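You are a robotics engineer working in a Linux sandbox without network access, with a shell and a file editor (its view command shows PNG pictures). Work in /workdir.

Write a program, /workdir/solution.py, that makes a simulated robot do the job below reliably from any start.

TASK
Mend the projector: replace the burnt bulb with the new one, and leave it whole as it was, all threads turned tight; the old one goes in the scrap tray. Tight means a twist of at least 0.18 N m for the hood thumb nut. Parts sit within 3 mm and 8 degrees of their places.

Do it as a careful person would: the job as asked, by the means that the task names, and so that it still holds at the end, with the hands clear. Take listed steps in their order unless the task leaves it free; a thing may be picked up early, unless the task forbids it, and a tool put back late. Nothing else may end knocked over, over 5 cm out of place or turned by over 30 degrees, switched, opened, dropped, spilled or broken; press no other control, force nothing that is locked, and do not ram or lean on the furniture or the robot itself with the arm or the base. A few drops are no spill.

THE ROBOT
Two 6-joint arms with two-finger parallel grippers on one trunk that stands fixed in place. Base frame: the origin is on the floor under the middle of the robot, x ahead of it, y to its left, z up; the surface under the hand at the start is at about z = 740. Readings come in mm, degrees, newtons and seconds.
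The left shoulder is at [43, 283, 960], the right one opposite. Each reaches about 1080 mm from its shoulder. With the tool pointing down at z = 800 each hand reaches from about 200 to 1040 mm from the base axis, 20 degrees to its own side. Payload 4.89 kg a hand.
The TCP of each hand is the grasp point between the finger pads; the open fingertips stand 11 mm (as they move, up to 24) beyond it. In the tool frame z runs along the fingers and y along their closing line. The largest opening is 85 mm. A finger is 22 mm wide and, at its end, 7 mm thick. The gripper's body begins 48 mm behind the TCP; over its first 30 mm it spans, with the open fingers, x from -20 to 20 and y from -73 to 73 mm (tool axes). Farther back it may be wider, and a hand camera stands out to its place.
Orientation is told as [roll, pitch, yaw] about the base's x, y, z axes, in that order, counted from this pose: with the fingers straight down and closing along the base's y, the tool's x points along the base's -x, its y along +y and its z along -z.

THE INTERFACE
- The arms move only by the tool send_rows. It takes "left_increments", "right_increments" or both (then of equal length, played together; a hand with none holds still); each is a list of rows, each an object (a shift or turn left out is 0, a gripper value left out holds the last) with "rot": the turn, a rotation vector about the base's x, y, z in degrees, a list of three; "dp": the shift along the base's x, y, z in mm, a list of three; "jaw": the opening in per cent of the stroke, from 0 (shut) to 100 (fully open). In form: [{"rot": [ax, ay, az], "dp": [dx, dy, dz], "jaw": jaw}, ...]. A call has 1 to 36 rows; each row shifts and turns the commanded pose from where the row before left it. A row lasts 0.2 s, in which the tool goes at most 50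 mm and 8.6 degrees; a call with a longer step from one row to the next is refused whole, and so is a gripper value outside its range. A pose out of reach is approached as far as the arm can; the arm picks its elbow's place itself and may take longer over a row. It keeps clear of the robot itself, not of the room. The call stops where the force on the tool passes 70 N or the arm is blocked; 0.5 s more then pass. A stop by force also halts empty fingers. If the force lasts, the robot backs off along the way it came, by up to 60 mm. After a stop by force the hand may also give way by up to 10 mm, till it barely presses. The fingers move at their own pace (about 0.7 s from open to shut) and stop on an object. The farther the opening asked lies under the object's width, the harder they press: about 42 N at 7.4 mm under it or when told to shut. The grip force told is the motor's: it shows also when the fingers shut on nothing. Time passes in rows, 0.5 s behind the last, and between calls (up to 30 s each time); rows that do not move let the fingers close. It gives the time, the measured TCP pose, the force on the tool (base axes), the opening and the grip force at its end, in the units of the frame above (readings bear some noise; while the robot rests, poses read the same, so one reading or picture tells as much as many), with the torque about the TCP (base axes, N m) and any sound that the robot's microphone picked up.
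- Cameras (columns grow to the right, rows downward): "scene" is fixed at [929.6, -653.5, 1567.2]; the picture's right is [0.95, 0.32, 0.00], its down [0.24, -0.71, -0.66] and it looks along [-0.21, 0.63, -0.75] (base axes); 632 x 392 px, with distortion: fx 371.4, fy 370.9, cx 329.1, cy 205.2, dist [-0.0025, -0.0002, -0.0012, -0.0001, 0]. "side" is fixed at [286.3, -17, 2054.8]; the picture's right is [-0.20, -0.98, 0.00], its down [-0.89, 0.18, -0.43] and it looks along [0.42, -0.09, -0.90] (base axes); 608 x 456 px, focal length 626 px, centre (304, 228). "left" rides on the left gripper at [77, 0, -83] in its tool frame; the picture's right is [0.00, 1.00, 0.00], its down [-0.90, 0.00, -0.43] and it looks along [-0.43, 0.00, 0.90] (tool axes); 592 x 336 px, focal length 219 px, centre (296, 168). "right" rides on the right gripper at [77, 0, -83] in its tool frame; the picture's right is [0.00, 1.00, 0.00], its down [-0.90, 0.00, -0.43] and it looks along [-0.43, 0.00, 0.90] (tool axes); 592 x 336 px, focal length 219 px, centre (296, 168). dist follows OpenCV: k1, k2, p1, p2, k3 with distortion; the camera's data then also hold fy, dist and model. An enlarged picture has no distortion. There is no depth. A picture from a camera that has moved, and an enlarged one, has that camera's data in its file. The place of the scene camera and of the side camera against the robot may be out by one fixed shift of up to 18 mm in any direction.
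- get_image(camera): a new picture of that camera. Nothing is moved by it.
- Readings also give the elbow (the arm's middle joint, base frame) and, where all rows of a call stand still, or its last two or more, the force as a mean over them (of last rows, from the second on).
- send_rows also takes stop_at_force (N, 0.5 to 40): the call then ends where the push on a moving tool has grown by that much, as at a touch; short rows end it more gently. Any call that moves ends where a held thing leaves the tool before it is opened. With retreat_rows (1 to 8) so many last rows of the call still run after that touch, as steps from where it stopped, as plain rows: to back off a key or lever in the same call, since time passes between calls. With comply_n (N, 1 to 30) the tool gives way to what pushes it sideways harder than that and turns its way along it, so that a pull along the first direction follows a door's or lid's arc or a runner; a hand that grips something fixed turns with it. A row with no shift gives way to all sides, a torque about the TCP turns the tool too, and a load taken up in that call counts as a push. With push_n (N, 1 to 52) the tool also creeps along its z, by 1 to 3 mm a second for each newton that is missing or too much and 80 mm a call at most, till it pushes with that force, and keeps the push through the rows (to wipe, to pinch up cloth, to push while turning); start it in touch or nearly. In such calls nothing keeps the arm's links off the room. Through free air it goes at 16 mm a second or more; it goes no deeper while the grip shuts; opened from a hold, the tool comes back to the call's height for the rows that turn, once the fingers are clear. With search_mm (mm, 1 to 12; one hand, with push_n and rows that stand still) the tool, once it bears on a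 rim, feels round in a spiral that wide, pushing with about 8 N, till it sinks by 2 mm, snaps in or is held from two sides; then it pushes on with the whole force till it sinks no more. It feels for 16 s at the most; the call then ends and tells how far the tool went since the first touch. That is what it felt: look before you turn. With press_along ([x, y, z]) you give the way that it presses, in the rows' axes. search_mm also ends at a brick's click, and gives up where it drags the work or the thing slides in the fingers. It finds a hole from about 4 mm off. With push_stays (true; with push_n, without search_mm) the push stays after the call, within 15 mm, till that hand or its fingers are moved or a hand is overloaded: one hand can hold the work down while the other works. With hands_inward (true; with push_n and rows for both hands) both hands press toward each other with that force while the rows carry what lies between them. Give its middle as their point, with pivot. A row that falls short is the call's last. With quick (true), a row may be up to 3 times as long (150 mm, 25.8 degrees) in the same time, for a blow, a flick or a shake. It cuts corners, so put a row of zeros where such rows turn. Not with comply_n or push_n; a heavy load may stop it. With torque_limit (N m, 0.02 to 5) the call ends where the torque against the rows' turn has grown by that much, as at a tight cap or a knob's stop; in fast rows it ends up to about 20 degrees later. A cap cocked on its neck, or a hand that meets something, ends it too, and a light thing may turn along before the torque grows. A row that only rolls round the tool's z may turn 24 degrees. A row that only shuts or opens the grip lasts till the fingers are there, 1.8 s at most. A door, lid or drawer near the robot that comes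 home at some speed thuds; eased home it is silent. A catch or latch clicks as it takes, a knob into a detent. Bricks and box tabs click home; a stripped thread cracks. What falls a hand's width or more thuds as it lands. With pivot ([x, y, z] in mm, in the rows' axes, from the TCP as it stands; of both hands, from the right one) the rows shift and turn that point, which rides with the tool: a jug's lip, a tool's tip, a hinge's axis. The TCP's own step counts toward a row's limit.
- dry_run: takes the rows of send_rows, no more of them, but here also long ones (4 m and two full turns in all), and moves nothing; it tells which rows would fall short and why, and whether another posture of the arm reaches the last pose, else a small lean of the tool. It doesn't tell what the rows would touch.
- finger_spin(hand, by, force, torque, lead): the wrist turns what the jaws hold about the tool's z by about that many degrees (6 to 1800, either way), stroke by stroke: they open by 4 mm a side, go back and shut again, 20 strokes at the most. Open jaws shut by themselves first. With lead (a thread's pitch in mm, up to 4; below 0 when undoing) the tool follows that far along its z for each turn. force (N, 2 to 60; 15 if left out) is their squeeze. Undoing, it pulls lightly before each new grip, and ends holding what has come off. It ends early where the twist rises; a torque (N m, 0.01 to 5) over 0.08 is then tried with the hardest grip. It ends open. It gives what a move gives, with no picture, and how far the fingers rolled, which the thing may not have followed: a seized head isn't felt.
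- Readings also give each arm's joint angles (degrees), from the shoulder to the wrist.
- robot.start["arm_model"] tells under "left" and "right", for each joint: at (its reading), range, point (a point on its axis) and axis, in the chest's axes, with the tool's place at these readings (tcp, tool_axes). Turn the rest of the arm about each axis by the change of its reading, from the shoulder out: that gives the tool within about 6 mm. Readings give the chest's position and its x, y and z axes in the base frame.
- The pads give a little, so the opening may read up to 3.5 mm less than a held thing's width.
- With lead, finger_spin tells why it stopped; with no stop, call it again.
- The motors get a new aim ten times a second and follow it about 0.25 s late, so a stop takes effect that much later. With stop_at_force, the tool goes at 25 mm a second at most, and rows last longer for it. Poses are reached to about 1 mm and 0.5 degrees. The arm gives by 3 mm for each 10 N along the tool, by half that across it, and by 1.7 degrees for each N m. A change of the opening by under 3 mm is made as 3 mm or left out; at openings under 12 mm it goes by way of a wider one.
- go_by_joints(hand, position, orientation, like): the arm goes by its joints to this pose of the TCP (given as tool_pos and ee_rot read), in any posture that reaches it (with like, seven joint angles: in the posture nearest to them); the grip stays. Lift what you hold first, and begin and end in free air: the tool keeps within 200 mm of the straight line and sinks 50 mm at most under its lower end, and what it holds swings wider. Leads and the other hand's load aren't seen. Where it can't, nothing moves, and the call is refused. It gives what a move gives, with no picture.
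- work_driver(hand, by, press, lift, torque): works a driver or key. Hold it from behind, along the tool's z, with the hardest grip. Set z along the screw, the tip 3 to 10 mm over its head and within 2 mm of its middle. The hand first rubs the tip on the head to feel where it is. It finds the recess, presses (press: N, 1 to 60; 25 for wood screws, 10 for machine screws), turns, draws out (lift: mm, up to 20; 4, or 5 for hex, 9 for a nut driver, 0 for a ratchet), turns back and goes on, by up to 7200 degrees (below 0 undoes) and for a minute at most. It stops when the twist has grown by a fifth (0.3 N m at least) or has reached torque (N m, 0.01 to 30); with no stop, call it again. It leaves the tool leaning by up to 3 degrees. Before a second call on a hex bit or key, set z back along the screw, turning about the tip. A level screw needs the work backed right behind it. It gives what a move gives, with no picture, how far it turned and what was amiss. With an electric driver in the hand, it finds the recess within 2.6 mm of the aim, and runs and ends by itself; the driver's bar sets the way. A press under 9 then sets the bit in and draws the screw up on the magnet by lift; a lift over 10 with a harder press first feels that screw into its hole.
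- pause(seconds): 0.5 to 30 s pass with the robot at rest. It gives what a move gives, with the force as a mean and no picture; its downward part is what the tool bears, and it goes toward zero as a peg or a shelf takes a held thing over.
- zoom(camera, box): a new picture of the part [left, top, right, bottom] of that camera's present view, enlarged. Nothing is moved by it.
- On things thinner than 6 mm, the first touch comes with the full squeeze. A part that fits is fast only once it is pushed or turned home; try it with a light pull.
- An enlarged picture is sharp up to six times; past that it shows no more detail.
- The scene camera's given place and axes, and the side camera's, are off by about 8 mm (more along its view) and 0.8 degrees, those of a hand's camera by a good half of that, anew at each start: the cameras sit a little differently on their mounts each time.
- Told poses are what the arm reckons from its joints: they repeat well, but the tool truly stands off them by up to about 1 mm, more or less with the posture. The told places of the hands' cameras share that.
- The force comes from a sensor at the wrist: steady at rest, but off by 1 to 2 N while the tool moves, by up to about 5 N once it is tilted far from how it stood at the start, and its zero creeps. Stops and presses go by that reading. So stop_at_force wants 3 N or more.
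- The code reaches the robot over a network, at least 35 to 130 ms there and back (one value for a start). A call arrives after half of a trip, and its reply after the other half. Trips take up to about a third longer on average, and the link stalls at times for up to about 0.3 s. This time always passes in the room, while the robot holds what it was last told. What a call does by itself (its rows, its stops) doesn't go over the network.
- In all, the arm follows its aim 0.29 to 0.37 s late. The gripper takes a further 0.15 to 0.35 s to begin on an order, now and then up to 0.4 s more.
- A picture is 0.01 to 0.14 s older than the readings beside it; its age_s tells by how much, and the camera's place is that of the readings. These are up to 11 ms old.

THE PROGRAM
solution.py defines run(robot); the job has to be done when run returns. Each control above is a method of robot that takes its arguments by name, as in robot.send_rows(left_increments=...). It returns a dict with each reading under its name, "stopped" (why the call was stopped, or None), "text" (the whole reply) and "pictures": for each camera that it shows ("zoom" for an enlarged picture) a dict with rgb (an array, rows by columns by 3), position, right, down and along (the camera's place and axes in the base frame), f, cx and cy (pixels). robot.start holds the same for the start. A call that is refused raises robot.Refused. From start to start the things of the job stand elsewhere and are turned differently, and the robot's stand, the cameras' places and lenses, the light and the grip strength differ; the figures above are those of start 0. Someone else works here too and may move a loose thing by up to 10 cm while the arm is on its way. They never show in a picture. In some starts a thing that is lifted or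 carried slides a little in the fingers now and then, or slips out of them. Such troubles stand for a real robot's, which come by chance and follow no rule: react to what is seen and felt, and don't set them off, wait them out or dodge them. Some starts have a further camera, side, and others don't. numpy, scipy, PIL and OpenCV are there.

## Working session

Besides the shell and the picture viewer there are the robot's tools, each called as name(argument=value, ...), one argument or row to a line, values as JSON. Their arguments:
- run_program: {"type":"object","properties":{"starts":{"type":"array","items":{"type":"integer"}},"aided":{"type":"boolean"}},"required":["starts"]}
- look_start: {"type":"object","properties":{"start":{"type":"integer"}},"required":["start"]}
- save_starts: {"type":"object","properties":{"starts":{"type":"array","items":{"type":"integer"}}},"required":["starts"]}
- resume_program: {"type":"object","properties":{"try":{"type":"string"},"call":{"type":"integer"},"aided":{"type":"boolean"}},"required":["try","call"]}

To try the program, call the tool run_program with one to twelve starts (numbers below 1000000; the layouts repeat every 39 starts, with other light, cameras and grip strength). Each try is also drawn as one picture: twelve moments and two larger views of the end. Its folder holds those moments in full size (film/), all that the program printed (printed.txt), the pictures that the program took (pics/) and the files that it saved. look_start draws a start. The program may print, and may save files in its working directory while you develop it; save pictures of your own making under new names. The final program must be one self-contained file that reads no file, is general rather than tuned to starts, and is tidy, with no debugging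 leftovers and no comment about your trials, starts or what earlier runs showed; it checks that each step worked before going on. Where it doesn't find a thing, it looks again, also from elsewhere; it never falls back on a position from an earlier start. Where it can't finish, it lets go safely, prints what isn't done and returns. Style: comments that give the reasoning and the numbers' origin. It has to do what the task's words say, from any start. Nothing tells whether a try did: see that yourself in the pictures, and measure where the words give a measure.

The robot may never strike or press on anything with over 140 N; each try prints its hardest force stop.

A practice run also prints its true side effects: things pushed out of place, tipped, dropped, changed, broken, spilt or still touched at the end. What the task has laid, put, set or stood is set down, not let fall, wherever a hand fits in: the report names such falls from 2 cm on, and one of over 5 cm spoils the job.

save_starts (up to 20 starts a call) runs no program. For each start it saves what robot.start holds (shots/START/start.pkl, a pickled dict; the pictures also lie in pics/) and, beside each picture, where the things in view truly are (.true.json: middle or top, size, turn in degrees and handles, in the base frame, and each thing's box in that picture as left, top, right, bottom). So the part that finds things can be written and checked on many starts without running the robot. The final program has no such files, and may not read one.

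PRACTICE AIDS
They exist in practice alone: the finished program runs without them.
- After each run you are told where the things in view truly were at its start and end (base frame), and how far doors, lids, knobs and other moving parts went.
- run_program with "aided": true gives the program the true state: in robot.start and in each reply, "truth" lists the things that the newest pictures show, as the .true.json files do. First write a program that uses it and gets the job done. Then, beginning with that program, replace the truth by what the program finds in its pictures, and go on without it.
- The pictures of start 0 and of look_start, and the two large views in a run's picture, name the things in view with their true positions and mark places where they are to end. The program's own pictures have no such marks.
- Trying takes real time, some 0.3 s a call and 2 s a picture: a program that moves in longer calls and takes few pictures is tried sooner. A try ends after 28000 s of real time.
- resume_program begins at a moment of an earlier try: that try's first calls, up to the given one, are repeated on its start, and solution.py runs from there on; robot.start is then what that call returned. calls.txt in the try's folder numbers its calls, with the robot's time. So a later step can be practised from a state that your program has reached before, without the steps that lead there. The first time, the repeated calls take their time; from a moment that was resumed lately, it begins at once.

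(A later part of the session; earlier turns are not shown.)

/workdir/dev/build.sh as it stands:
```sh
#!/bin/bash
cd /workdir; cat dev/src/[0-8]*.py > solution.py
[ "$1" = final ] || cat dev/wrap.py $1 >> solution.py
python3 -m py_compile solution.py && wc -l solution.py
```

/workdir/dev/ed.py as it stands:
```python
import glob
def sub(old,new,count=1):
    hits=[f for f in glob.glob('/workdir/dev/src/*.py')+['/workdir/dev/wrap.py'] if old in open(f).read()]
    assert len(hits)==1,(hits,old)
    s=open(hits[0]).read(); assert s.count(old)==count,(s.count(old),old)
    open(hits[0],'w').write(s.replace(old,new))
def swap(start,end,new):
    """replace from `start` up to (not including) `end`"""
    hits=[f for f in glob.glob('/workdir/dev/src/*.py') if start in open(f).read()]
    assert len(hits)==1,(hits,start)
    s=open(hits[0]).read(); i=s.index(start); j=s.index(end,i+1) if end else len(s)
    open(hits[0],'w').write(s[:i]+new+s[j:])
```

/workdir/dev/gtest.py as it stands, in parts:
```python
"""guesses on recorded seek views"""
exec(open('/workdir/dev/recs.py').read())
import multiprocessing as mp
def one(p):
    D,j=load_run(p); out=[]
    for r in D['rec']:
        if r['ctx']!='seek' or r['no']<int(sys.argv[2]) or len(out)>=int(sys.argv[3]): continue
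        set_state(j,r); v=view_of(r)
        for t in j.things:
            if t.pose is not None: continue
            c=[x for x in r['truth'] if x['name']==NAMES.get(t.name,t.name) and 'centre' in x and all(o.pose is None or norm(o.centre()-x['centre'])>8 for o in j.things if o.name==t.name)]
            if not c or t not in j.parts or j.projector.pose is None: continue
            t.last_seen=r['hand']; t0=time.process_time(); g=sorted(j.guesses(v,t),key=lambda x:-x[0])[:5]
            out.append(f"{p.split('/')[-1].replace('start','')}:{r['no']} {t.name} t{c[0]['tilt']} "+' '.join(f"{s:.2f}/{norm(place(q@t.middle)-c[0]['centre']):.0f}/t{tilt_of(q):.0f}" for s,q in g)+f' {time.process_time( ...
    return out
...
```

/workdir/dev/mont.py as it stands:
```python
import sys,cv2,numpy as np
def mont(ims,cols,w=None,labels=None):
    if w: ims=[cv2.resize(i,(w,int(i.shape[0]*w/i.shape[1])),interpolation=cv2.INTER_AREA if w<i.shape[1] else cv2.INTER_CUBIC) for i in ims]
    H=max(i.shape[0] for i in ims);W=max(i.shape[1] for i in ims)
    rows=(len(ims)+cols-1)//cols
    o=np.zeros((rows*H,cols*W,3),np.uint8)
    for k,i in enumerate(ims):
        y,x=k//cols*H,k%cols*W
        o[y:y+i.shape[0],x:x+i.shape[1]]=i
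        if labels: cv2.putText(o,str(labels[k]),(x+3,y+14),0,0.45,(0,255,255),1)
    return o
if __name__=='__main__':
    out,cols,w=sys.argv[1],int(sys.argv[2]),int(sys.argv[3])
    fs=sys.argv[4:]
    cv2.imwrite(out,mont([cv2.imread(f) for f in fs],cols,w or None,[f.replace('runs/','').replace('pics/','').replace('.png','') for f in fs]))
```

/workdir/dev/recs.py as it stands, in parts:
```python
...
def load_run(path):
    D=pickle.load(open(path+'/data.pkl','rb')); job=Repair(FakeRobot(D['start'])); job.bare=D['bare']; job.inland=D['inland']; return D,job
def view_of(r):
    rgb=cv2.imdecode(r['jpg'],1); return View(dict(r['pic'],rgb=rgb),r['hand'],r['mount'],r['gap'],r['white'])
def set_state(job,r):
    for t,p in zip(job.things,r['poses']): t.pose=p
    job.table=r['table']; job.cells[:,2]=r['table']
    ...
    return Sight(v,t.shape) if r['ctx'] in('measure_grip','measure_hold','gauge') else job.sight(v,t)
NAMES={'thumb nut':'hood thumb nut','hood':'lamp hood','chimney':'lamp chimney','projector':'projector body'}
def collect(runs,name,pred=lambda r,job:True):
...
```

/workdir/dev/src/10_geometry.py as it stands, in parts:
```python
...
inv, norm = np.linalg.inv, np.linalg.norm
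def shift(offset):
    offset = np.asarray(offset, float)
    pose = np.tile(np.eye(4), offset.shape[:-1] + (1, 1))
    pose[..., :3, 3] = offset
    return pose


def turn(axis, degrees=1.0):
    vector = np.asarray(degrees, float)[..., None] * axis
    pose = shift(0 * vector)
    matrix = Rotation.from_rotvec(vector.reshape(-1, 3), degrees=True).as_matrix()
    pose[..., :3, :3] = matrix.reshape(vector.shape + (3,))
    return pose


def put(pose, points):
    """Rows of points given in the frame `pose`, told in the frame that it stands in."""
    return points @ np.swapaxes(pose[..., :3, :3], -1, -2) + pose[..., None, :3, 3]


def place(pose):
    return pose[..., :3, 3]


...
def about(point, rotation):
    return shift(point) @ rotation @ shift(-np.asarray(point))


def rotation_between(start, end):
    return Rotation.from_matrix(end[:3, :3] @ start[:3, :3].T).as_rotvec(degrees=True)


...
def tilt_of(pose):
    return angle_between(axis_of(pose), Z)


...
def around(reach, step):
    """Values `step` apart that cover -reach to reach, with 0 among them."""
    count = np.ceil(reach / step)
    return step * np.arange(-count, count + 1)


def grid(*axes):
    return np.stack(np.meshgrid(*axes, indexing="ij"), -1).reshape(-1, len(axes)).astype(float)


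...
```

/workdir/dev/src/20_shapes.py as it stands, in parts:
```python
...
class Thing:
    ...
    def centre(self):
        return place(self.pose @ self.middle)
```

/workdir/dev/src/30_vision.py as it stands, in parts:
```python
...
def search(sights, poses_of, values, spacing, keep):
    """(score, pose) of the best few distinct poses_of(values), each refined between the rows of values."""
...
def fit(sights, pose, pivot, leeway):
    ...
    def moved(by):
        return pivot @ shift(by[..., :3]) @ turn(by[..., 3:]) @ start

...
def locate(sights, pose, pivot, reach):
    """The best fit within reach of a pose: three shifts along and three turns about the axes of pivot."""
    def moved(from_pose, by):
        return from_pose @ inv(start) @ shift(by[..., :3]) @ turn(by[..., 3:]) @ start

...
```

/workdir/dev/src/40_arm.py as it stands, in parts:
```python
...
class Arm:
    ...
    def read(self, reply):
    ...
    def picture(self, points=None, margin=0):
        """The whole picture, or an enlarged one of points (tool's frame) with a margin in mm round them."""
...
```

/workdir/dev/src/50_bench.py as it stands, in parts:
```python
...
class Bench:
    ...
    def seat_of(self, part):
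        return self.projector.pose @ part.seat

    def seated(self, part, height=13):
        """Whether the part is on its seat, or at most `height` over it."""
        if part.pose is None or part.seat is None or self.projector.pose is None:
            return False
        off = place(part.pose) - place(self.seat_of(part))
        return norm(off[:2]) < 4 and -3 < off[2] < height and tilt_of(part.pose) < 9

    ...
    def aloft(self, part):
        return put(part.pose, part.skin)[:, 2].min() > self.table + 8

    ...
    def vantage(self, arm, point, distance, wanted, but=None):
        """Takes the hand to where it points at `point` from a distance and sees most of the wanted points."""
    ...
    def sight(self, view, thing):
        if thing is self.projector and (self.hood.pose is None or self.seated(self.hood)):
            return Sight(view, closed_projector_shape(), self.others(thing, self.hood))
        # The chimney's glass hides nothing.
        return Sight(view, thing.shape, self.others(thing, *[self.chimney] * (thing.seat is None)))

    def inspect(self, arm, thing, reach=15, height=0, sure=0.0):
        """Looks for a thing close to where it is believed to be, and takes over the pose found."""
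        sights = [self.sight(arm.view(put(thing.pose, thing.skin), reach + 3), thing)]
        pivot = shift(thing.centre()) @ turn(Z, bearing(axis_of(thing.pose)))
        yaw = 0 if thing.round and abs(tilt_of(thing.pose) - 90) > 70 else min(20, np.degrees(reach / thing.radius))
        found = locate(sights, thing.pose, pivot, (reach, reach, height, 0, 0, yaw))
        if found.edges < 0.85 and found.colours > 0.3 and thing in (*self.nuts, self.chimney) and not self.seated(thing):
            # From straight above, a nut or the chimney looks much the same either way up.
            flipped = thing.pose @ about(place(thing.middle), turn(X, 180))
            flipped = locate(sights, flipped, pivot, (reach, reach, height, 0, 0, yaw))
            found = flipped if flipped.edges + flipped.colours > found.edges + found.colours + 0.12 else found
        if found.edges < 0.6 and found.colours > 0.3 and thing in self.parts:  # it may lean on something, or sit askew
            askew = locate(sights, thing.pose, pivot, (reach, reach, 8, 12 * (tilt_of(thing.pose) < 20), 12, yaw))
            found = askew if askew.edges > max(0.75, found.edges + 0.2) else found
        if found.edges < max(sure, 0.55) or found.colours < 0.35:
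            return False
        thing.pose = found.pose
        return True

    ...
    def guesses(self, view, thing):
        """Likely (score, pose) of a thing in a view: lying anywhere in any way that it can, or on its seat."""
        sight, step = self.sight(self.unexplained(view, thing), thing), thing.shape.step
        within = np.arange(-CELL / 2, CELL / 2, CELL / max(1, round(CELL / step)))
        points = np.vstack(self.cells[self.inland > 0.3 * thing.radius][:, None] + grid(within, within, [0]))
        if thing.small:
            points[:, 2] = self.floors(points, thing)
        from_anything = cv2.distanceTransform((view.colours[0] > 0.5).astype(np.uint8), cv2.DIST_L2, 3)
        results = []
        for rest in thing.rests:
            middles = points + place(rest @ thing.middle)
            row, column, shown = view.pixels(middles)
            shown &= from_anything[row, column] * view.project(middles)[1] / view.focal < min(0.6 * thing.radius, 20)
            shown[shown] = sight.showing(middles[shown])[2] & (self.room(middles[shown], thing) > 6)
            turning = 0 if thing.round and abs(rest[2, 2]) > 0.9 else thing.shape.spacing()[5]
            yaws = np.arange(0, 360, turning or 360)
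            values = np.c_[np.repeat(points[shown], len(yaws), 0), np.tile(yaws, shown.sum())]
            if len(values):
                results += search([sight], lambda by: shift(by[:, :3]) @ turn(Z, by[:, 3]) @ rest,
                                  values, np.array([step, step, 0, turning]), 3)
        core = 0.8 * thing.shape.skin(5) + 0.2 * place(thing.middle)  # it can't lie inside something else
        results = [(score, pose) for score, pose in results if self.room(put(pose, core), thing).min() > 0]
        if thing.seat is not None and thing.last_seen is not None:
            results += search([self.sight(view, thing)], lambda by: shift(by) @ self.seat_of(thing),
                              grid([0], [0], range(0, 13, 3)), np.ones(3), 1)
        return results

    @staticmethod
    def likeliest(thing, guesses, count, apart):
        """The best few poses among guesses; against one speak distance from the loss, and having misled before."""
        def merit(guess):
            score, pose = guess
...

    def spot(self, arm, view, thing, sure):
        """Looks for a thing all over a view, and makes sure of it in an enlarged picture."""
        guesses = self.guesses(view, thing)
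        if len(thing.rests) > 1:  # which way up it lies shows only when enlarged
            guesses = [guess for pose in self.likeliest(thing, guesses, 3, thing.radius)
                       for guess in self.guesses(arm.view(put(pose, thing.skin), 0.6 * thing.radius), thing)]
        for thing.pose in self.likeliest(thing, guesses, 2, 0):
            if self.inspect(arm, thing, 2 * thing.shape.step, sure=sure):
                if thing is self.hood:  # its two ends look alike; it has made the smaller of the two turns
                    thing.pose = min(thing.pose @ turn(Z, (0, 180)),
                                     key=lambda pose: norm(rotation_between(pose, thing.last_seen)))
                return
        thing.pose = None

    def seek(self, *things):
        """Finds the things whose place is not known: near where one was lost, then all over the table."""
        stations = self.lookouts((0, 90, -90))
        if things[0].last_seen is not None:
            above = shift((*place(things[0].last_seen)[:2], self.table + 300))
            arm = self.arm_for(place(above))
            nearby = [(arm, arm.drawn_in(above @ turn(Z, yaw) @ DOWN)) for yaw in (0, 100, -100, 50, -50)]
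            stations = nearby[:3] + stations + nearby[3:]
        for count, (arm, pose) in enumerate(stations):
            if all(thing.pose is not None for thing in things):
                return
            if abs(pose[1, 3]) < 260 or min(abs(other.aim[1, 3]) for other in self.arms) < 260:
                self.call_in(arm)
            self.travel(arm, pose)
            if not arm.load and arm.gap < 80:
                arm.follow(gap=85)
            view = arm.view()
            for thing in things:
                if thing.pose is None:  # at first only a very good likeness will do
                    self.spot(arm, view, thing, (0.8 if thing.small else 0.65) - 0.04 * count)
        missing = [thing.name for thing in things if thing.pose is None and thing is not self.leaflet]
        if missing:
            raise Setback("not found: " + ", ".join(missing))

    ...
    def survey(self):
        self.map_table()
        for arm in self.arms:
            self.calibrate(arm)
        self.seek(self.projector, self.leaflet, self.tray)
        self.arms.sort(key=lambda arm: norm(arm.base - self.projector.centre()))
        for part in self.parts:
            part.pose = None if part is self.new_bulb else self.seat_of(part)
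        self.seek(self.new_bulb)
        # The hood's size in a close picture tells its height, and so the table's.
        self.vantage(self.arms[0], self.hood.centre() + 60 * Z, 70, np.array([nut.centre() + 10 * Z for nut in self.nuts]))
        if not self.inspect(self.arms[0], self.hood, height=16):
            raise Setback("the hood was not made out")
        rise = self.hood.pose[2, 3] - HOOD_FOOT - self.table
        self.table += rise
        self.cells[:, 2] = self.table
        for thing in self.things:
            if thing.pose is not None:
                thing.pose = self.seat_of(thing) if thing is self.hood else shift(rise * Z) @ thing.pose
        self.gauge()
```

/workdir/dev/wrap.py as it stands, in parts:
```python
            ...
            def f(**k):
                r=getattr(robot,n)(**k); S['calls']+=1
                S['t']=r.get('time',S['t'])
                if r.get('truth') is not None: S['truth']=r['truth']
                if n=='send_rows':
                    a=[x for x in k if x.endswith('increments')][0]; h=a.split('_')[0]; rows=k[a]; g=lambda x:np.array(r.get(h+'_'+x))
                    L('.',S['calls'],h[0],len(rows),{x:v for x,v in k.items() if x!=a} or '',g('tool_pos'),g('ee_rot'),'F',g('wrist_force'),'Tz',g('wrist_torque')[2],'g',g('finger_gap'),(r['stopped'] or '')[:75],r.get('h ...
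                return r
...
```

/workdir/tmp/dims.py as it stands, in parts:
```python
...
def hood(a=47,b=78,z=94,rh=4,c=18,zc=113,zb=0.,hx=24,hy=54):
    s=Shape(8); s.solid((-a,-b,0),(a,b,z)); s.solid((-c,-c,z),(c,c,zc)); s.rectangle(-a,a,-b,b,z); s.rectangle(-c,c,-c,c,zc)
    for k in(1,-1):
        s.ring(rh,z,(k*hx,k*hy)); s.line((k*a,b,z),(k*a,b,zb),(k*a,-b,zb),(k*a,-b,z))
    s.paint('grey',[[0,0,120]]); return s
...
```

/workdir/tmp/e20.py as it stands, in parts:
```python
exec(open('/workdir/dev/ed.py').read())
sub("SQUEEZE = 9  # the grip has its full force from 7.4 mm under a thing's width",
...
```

```bash
cd /workdir; python3 - <<'EOF'
import glob,re
for p in sorted(glob.glob('runs/01[5-9]*/log.txt')):
    L=open(p).read().split('\n')
    for i,l in enumerate(L):
        if '< spot hood' in l and 'err' in l:
            locs=[]
            k=i-2
            while 'locate' in L[k]: locs.append(L[k].split(']')[-1].strip()); k-=1
            print(p[5:-8].replace('start',''),locs[::-1],re.sub(' +',' ',l.split('] ',1)[1])[:70])
EOF
dev/lg 017_start82 400 1100 | grep -v locate | head -50
```

```text
015_14 ['e0.72 c1.00'] tilt0 b-176 err [-1.1 -0.2 -0.2] truetilt 0 cpu9.2
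015_17 ['e0.79 c1.00'] tilt0 b-0 err [-1.2 -1. -0.1] truetilt 0 cpu8.8
016_40 ['e0.85 c1.00'] tilt0 b-0 err [-0.4 0.2 -0.7] truetilt 0 cpu12.2
016_40 ['e0.85 c1.00'] tilt0 b107 err [ 0.2 -0.1 0.4] truetilt 0 cpu15.0
016_43 ['e0.96 c1.00'] tilt0 b1 err [ 0.2 -0.3 -0.9] truetilt 0 cpu11.6
016_44 ['e0.60 c1.00', 'e0.76 c1.00'] tilt90 b10 err [ 17.1 18. -10.2] truetilt 146 cpu17.2
016_44 ['e0.57 c1.00', 'e0.72 c1.00'] tilt90 b10 err [ 15.5 26.7 -10.2] truetilt 146 cpu17.5
016_44 ['e0.65 c1.00'] tilt90 b10 err [ 15.9 25. -10.2] truetilt 146 cpu12.9
016_44 ['e0.58 c1.00', 'e0.72 c1.00'] tilt90 b11 err [ -1.8 0.3 -10.2] truetilt 146 cpu25.3
016_44 ['e0.57 c1.00', 'e0.77 c1.00'] tilt91 b10 err [ 41.2 16.4 -35. ] truetilt 146 cpu22.6
016_44 ['e0.60 c1.00'] tilt90 b10 err [ 17.1 17. -10.2] truetilt 146 cpu14.2
016_44 ['e0.64 c1.00'] tilt90 b10 err [ 15.5 24.9 -10.2] truetilt 146 cpu12.6
016_44 ['e0.42 c1.00', 'e0.77 c1.00'] tilt109 b90 err [-91.3 384.4 -26.8] truetilt 146 cpu24.9
016_44 ['e0.58 c1.00', 'e0.78 c1.00'] tilt90 b11 err [ 16. 23.3 -10.2] truetilt 146 cpu18.1
016_45 ['e0.90 c1.00'] tilt0 b-0 err [ 0.6 -0.2 -0.8] truetilt 0 cpu11.4
016_45 ['e0.94 c1.00'] tilt0 b106 err [ 0.6 -0.2 0.3] truetilt 0 cpu14.6
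016_55 ['e0.86 c1.00'] tilt0 b-0 err [ 0.4 0.5 -0.5] truetilt 0 cpu12.9
016_55 ['e0.92 c1.00'] tilt0 b0 err [ 0.2 -0.6 -1.1] truetilt 0 cpu12.7
016_58 ['e0.86 c1.00'] tilt0 b0 err [-0.2 0.9 -0.6] truetilt 0 cpu11.8
016_58 ['e0.81 c1.00'] tilt0 b0 err [-1. 1. -1.1] truetilt 0 cpu12.6
017_78 ['e0.75 c1.00'] tilt146 b7 err [200.2 28.7 -74.1] truetilt 35 cpu32.1
017_79 ['e0.98 c1.00'] tilt0 b10 err [ 0.8 -0.1 0.8] truetilt 0 cpu46.5
017_82 ['e0.76 c1.00'] tilt0 b0 err [-0.4 -0.2 0. ] truetilt 0 cpu45.9
017_82 ['e0.27 c1.00', 'e0.94 c1.00'] tilt35 b-139 err [ 1.4 -1.1 -0.4] truetilt 36 cpu67.8
017_83 ['e0.89 c1.00'] tilt90 b10 err [-1.5 -2. -0.7] truetilt 90 cpu47.9
017_83 ['e0.91 c1.00'] tilt0 b7 err [-0.8 -1.5 -0.2] truetilt 0 cpu45.5
017_84 ['e0.94 c1.00'] tilt0 b32 err [-0.7 0.3 0.2] truetilt 0 cpu47.2
017_86 ['e0.97 c1.00'] tilt0 b12 err [-0.6 0. -0.2] truetilt 0 cpu46.9
017_87 ['e0.99 c1.00'] tilt180 b-1 err [-0.5 0.2 -0.5] truetilt 180 cpu48.2
017_90 ['e0.96 c1.00'] tilt90 b-173 err [ 0.1 -0.1 0.1] truetilt 90 cpu47.9
017_92 ['e0.72 c1.00'] tilt0 b-2 err [-0.2 0.2 0.4] truetilt 0 cpu48.4
017_94 ['e0.94 c1.00'] tilt90 b-154 err [-1.3 -0.3 -0.9] truetilt 90 cpu48.0
017_94 ['e0.84 c1.00'] tilt0 b-134 err [-0.1 -0.4 -0.4] truetilt 0 cpu47.1
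017_96 ['e0.69 c1.00'] tilt90 b-166 err [37.1 13.5 21.9] truetilt 90 cpu52.6
017_96 ['e0.51 c0.83', 'e0.78 c1.00'] tilt178 b-172 err [ 7.2 9.3 -18.6] truetilt 90 cpu53.6
017_96 ['e0.57 c0.83', 'e0.81 c1.00'] tilt178 b-172 err [ 6.6 10.1 -19.7] truetilt 90 cpu51.1
017_96 ['e0.68 c1.00'] tilt90 b-172 err [ 0.9 20.4 21.9] truetilt 90 cpu50.9
017_96 ['e0.54 c1.00', 'e0.83 c1.00'] tilt90 b-172 err [ 1.3 18.2 31. ] truetilt 90 cpu56.2
017_96 ['e0.53 c0.91', 'e0.80 c1.00'] tilt178 b-173 err [ 6.8 9.3 -7.6] truetilt 90 cpu57.8
 406 < measure_hold hood None [880.1 201.4 892.3] tilt0 b0 err [0.1 0.4 -0.2] truetilt 0
 406 > set_down left [650. 460. 739.8] tilt0 b109
## 407 DROP hood [864. 220. 951.]
## 414 Setback: the hood slipped out of the fingers.
 414 > seek hood
 421 < spot hood None None true [([853.0, 212.0, 870.0], 36)] cpu31.8
 456 < inspect hood False [880. 202. 772.4] tilt0 b0 err [27. -10. -40.1] truetilt 36 cpu24.2
 456 < inspect hood False [852.3 333.9 853.8] tilt161 b-168 err [-19. 118. -70.6] truetilt 36 cpu8.8
 456 < spot hood None None true [([853.0, 212.0, 870.0], 36)] cpu77.8
 541 < inspect hood False [880.9 201.4 772.4] tilt0 b0 err [27.9 -10.6 -40.1] truetilt 36 cpu25.0
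 541 < spot hood None None true [([853.0, 212.0, 870.0], 36)] cpu54.8
 602 < inspect hood False [992.6 138.4 853.8] tilt161 b117 err [131. -57. -70.6] truetilt 36 cpu9.2
 602 < inspect hood False [993.8 134.5 853.8] tilt161 b118 err [132. -61. -70.6] truetilt 36 cpu9.9
 602 < spot hood None None true [([853.0, 212.0, 870.0], 36)] cpu67.9
 675 < inspect hood False [925.6 469.1 843.7] tilt146 b-13 err [104. 250. -73.9] truetilt 36 cpu9.8
 675 < inspect hood False [915.4 381.3 853.8] tilt161 b88 err [63. 188. -70.6] truetilt 36 cpu7.8
 675 < spot hood None None true [([853.0, 212.0, 870.0], 36)] cpu66.7
 744 < inspect hood False [933.4 270.1 817.8] tilt90 b10 err [137. 68. -52.2] truetilt 36 cpu8.5
 744 < inspect hood False [995.6 77.1 843.7] tilt146 b12 err [174. -128. -73.9] truetilt 36 cpu10.1
 744 < spot hood None None true [([853.0, 212.0, 870.0], 36)] cpu80.3
 828 < inspect hood False [991. 364.2 843.7] tilt146 b155 err [109. 166. -73.9] truetilt 36 cpu8.0
 828 < inspect hood False [989.5 368.3 843.7] tilt146 b149 err [109. 173. -73.9] truetilt 36 cpu6.1
 828 < spot hood None None true [([853.0, 212.0, 870.0], 36)] cpu58.4
 890 < inspect hood False [971.3 189.7 843.7] tilt146 b10 err [150. -17. -73.9] truetilt 36 cpu9.1
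 890 < inspect hood False [879.5 202.6 781.5] tilt0 b0 err [26.5 -9.4 -31.] truetilt 36 cpu24.2
 890 < spot hood None None true [([853.0, 212.0, 870.0], 36)] cpu62.4
 956 < spot hood None None true [([853.0, 212.0, 870.0], 36)] cpu29.1
 988 < inspect hood True [879.6 232.6 822.6] tilt35 b-139 err [1.4 -1.1 -0.4] truetilt 36 cpu23.6
 988 < spot hood None [879.6 232.6 822.6] tilt35 b-139 err [1.4 -1.1 -0.4] truetilt 36 cpu67.8
 988 > set_aside hood
 988 <plan hood left grip0 -> [650. 460. 739.8] tilt0 b19
 988 > take left hood grip0w36
 1070 < inspect hood True [878.8 233.7 822.6] tilt35 b-139 err [0.7 -0.1 -0.4] truetilt 36
 1076 < inspect hood True [879.1 233.4 822.6] tilt35 b-139 err [1. -0.4 -0.4] truetilt 36
 1080 < measure_hold hood None [878.8 234.5 842.8] tilt35 b-139 err [0.9 -0.2 -1.2] truetilt 35
 1080 > set_down left [650. 460. 739.8] tilt0 b19
 1088 < measure_hold hood None [645.1 459.7 756.4] tilt2 b19 err [0.2 0.3 -0.1] truetilt 2
 1099 < inspect hood True [650. 460.8 739.8] tilt0 b19 err [0. -0.2 0.3] truetilt 0
 1099 > set_aside chimney
 1099 <plan chimney left grip0 -> [630. 250. 739.8] tilt0 b-17
 1099 > take left chimney grip0w43
```

```bash
cd /workdir; cat dev/lib.py | head -20; cat > tmp/t1.py <<'EOF'
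exec(open('/workdir/dev/recs.py').read())
import multiprocessing as mp
def one(p):
    D,j=load_run(p); out=[]
    for r in D['rec']:
        if r['ctx']!='seek' or r['no']<170 or len(out)>=5: continue
        set_state(j,r); v=view_of(r); t=j.hood
        c=[x for x in r['truth'] if x['name']=='lamp hood']
        if t.pose is not None or not c or c[0]['tilt']<5: continue
        t0=time.process_time()
        mid=j.seat_of(t)@t.middle
        sp=np.array([8,8,16,12,12,12.])
        vals=grid(around(40,8),around(32,8),(8,24,40),around(24,12),around(36,12),around(12,12))
        g=search([j.sight(v,t)],lambda by: mid@shift(by[:,:3])@turn(by[:,3:])@inv(t.middle),vals,sp,3)
        fs=[locate([j.sight(v,t)],q,q@t.middle,(4,4,4,3,3,3)) for s,q in g[:2]]
        out.append(f"{p.split('/')[-1].replace('start','')}:{r['no']} {t.name} t{c[0]['tilt']} "+' '.join(f"{s:.2f}/{norm(place(q@t.middle)-c[0]['centre']):.0f}/t{tilt_of(q):.0f}" for s,q in g)+' | '+' '.join(f"e{f.edges:.2f}/{norm(place(f.pose@t.middle)-c[0]['centre']):.0f}/{rotation_between(mid,f.pose).round()}" for f in fs)+f' {time.process_time()-t0:.0f}s')
    return out
print('\n'.join(sum(mp.Pool(2).map(one,['/workdir/runs/017_start78','/workdir/runs/017_start82'],1),[])))
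EOF
OMP_NUM_THREADS=1 python3 tmp/t1.py
```

```text
import glob,pickle,sys,time
sys.path.insert(0,'/workdir/dev')
from mont import mont
for _f in sorted(glob.glob('/workdir/dev/src/[0-8]*.py')): exec(compile(open(_f).read(),_f,'exec'))
np.set_printoptions(precision=2,suppress=True,linewidth=170)
def hand_of(d):
    T=np.eye(4);T[:3,:3]=d['R'];T[:3,3]=d['p'];return T
def told_of(d):
    c=d['c'];T=np.eye(4);T[:3,:3]=Rotation.from_matrix(np.c_[c['right'],c['down'],c['along']]).as_matrix();T[:3,3]=c['position']
    return inv(hand_of(d))@T
def draw(s,pose,im=None,col=(0,255,0),spots=True,k=1):
    v=s.view
    if im is None: im=cv2.resize(np.ascontiguousarray((v.rgb[...,::-1]-2).clip(0,255).astype('u1')),None,fx=k,fy=k,interpolation=cv2.INTER_CUBIC)
    P,T,f=s.outline(pose); f=f&s.showing(P)[2]
    for u in v.project(P[f])[0]: cv2.circle(im,tuple(int(a) for a in np.round(((u+.5)*k-.5)*8)),7,col,-1,cv2.LINE_AA,3)
    if spots and len(s.shape.spots):
        S=s.shape.spots[:,:3]; r,c,sh=s.showing(put(pose,S)); sh&=~s.shape.hides(S,put(inv(pose),s.eye))
        val=v.colours[s.shape.spots[:,3].astype(int),r,c]
        for a,b,w in zip(r[sh],c[sh],val[sh]): cv2.drawMarker(im,(int(b*k),int(a*k)),(255,255,0) if w>.5 else (0,0,255),0,4)
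    return im
017_78:182 hood t35 1.59/2/t35 1.28/21/t27 1.25/37/t12 | e0.94/1/[ 24. -26.  -5.] e0.67/16/[  9. -27. -10.] 18s
017_78:185 hood t35 1.58/2/t37 1.28/9/t48 1.26/14/t24 | e0.88/2/[ 24. -25.  -5.] e0.46/11/[15. 46. 10.] 23s
017_78:189 hood t35 1.58/4/t34 1.32/35/t26 1.27/38/t46 | e0.83/1/[ 25. -26.  -5.] e0.65/10/[ 23. -22.  -4.] 21s
017_78:194 hood t35 1.54/8/t35 1.45/58/t37 1.42/32/t27 | e0.80/8/[ 24. -27.  -5.] e0.79/3/[ 24. -28.  -5.] 22s
017_78:201 hood t35 1.58/19/t45 1.46/28/t16 1.45/26/t30 | e0.92/10/[ 28. -30.  -6.] e0.83/4/[ 25. -18.  -4.] 21s
017_82:187 hood t36 1.62/1/t34 1.25/41/t42 1.23/25/t23 | e0.94/1/[ 24. -26.  -5.] e0.49/32/[ 34. -29.  -3.] 19s
017_82:190 hood t36 1.60/2/t36 1.27/36/t20 1.25/11/t44 | e0.92/1/[ 24. -26.  -4.] e0.54/31/[17. -2.  1.] 23s
017_82:196 hood t36 1.58/2/t37 1.36/29/t26 1.28/26/t46 | e0.83/1/[ 25. -26.  -5.] e0.57/18/[ 17. -21.  -2.] 23s
017_82:201 hood t36 1.58/5/t33 1.54/30/t38 1.49/78/t43 | e0.88/7/[ 22. -29.  -7.] e0.88/7/[ 22. -29.  -7.] 22s
017_82:208 hood t36 1.58/20/t38 1.57/4/t36 1.44/40/t33 | e0.89/9/[ 25. -31.  -6.] e0.88/6/[ 25. -31.  -6.] 23s
```

```bash
cd /workdir; cat > tmp/e21.py <<'EOF'
exec(open('/workdir/dev/ed.py').read())
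swap('''        if found.edges < 0.85 and found.colours > 0.3 and thing in (*self.nuts''','''        if found.edges < max(sure, 0.55)''',
'''        reversible = thing in (*self.nuts, self.chimney) and not self.seated(thing)
        if found.edges < 0.85 and found.colours > 0.3 and reversible:
            # From straight above, a nut or the chimney looks much the same either way up.
            flipped = thing.pose @ about(place(thing.middle), turn(X, 180))
            flipped = locate(sights, flipped, pivot, (reach, reach, height, 0, 0, yaw))
            found = flipped if flipped.edges + flipped.colours > found.edges + found.colours + 0.12 else found
        if found.edges < max(0.6, sure * (thing is self.hood)) and found.colours > 0.3 and thing in self.parts:
            # It may lean on something, or sit askew.  With so much freedom, only a good likeness counts.
            roll = 12 * (not thing.round or tilt_of(thing.pose) < 20)
            askew = locate(sights, thing.pose, pivot, (reach, reach, 8, roll, 12, yaw))
            found = askew if askew.edges > max(0.75 if thing.small else 0.85, found.edges + 0.15) else found
''')
sub('''                              grid([0], [0], range(0, 13, 3)), np.ones(3), 1)
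''','''                              grid([0], [0], range(0, 13, 3)), np.ones(3), 1)
        if thing is self.hood:  # it can also hang askew on the studs and the end walls
            values = grid(around(40, 8), around(32, 8), (8, 24, 40), around(24, 12), around(36, 12), around(12, 12))
            results += search([self.sight(view, thing)],
                              lambda by: self.seat_of(thing) @ about(place(thing.middle), motion(by)),
                              values, np.array([8, 8, 16, 12, 12, 12]), 2)
''')
sub('''def put(pose, points):''','''def motion(by):
    """The pose of three shifts and a rotation vector."""
    return shift(by[..., :3]) @ turn(by[..., 3:])


def put(pose, points):''')
sub("return pivot @ shift(by[..., :3]) @ turn(by[..., 3:]) @ start","return pivot @ motion(by) @ start")
sub("return from_pose @ inv(start) @ shift(by[..., :3]) @ turn(by[..., 3:]) @ start","return from_pose @ inv(start) @ motion(by) @ start")
swap('''    def spot(self, arm, view, thing, sure):''','''                if thing is self.hood:  # its two ends''',
'''    def spot(self, arm, view, thing, tries):
        """Looks for a thing all over a view, and makes sure of it in an enlarged picture.

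        At the first tries only a very good likeness will do.  A tumbled hood always needs one,
        since it has the colour and the straight edges of the projector.
        """
        guesses = self.guesses(view, thing)
        if len(thing.rests) > 1:  # which way up it lies shows only when enlarged
            guesses = [guess for pose in self.likeliest(thing, guesses, 3, thing.radius)
                       for guess in self.guesses(arm.view(put(pose, thing.skin), 0.6 * thing.radius), thing)]
        for thing.pose in self.likeliest(thing, guesses, 2, 0):
            sure = (0.8 if thing.small else 0.65) - 0.04 * tries
            if thing is self.hood and not self.seated(thing) and (tilt_of(thing.pose) > 5 or self.aloft(thing)):
                sure = 0.87 - 0.006 * tries
            if self.inspect(arm, thing, 2 * thing.shape.step, sure=sure):
''')
sub('''                if thing.pose is None:  # at first only a very good likeness will do
                    self.spot(arm, view, thing, (0.8 if thing.small else 0.65) - 0.04 * count)''',
'''                if thing.pose is None:
                    self.spot(arm, view, thing, tries)''')
sub("for count, (arm, pose) in enumerate(stations):","for tries, (arm, pose) in enumerate(stations):")
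sub('''        self.vantage(self.arms[0], self.hood.centre() + 60 * Z, 70, np.array([nut.centre() + 10 * Z for nut in self.nuts]))
''','''        tops = np.array([nut.centre() + 10 * Z for nut in self.nuts])
        self.vantage(self.arms[0], self.hood.centre() + 60 * Z, 70, tops)
''')
EOF
python3 tmp/e21.py; cat > tmp/t2.py <<'EOF'
exec(open('/workdir/dev/recs.py').read())
import multiprocessing as mp
def one(a):
    D,j=load_run('/workdir/runs/'+a); out=[]
    for r in D['rec']:
        if r['ctx']!='spot' or r['thing']!='hood' or len(out)>=4: continue
        set_state(j,r); v=view_of(r); t=j.hood
        c=[x for x in r['truth'] if x['name']=='lamp hood']
        if not c: continue
        t.pose=None; t.last_seen=r['hand']
        g=j.guesses(v,t)
        class A: 
            def view(s,*a): return v
        res=[]
        for t.pose in j.likeliest(t,g,2,0):
            g0=f"{norm(t.centre()-c[0]['centre']):.0f}/t{tilt_of(t.pose):.0f}"
            odd=not j.seated(t) and (tilt_of(t.pose)>5 or j.aloft(t))
            ok=j.inspect(A(),t,16,sure=.87 if odd else .65); res.append(f"{g0}->{ok} {norm(t.centre()-c[0]['centre']):.0f}/t{tilt_of(t.pose):.0f}")
            if ok: break
        out.append(f"{a}:{r['no']} t{c[0]['tilt']} "+' ; '.join(res))
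    return out
print('\n'.join(sum(mp.Pool(2).map(one,['017_start96','017_start78','017_start92','017_start83'],1),[])))
EOF
OMP_NUM_THREADS=1 timeout 570 python3 tmp/t2.py
```

```text
017_start96:173 t90 10/t90->True 3/t87
017_start96:174 t90 164/t33->False 164/t33 ; 165/t31->False 165/t31
017_start96:378 t90 10/t90->True 3/t93
017_start96:379 t90 25/t90->False 25/t90 ; 124/t14->False 124/t14
017_start78:183 t35 1/t35->True 1/t35
017_start78:186 t35 2/t35->False 2/t35 ; 29/t28->False 29/t28
017_start78:190 t35 4/t35->False 4/t35 ; 30/t26->False 30/t26
017_start78:195 t35 2/t35->False 2/t35 ; 25/t28->False 25/t28
017_start92:171 t0 1/t0->True 1/t0
017_start92:172 t0 41/t146->False 41/t146 ; 199/t48->False 199/t48
017_start83:326 t90 492/t90->False 492/t90 ; 492/t90->False 492/t90
017_start83:327 t90 337/t17->False 337/t17 ; 492/t90->False 492/t90
017_start83:332 t90 2/t90->False 2/t90 ; 23/t90->True 23/t90
017_start83:333 t90 3/t90->True 3/t90
```

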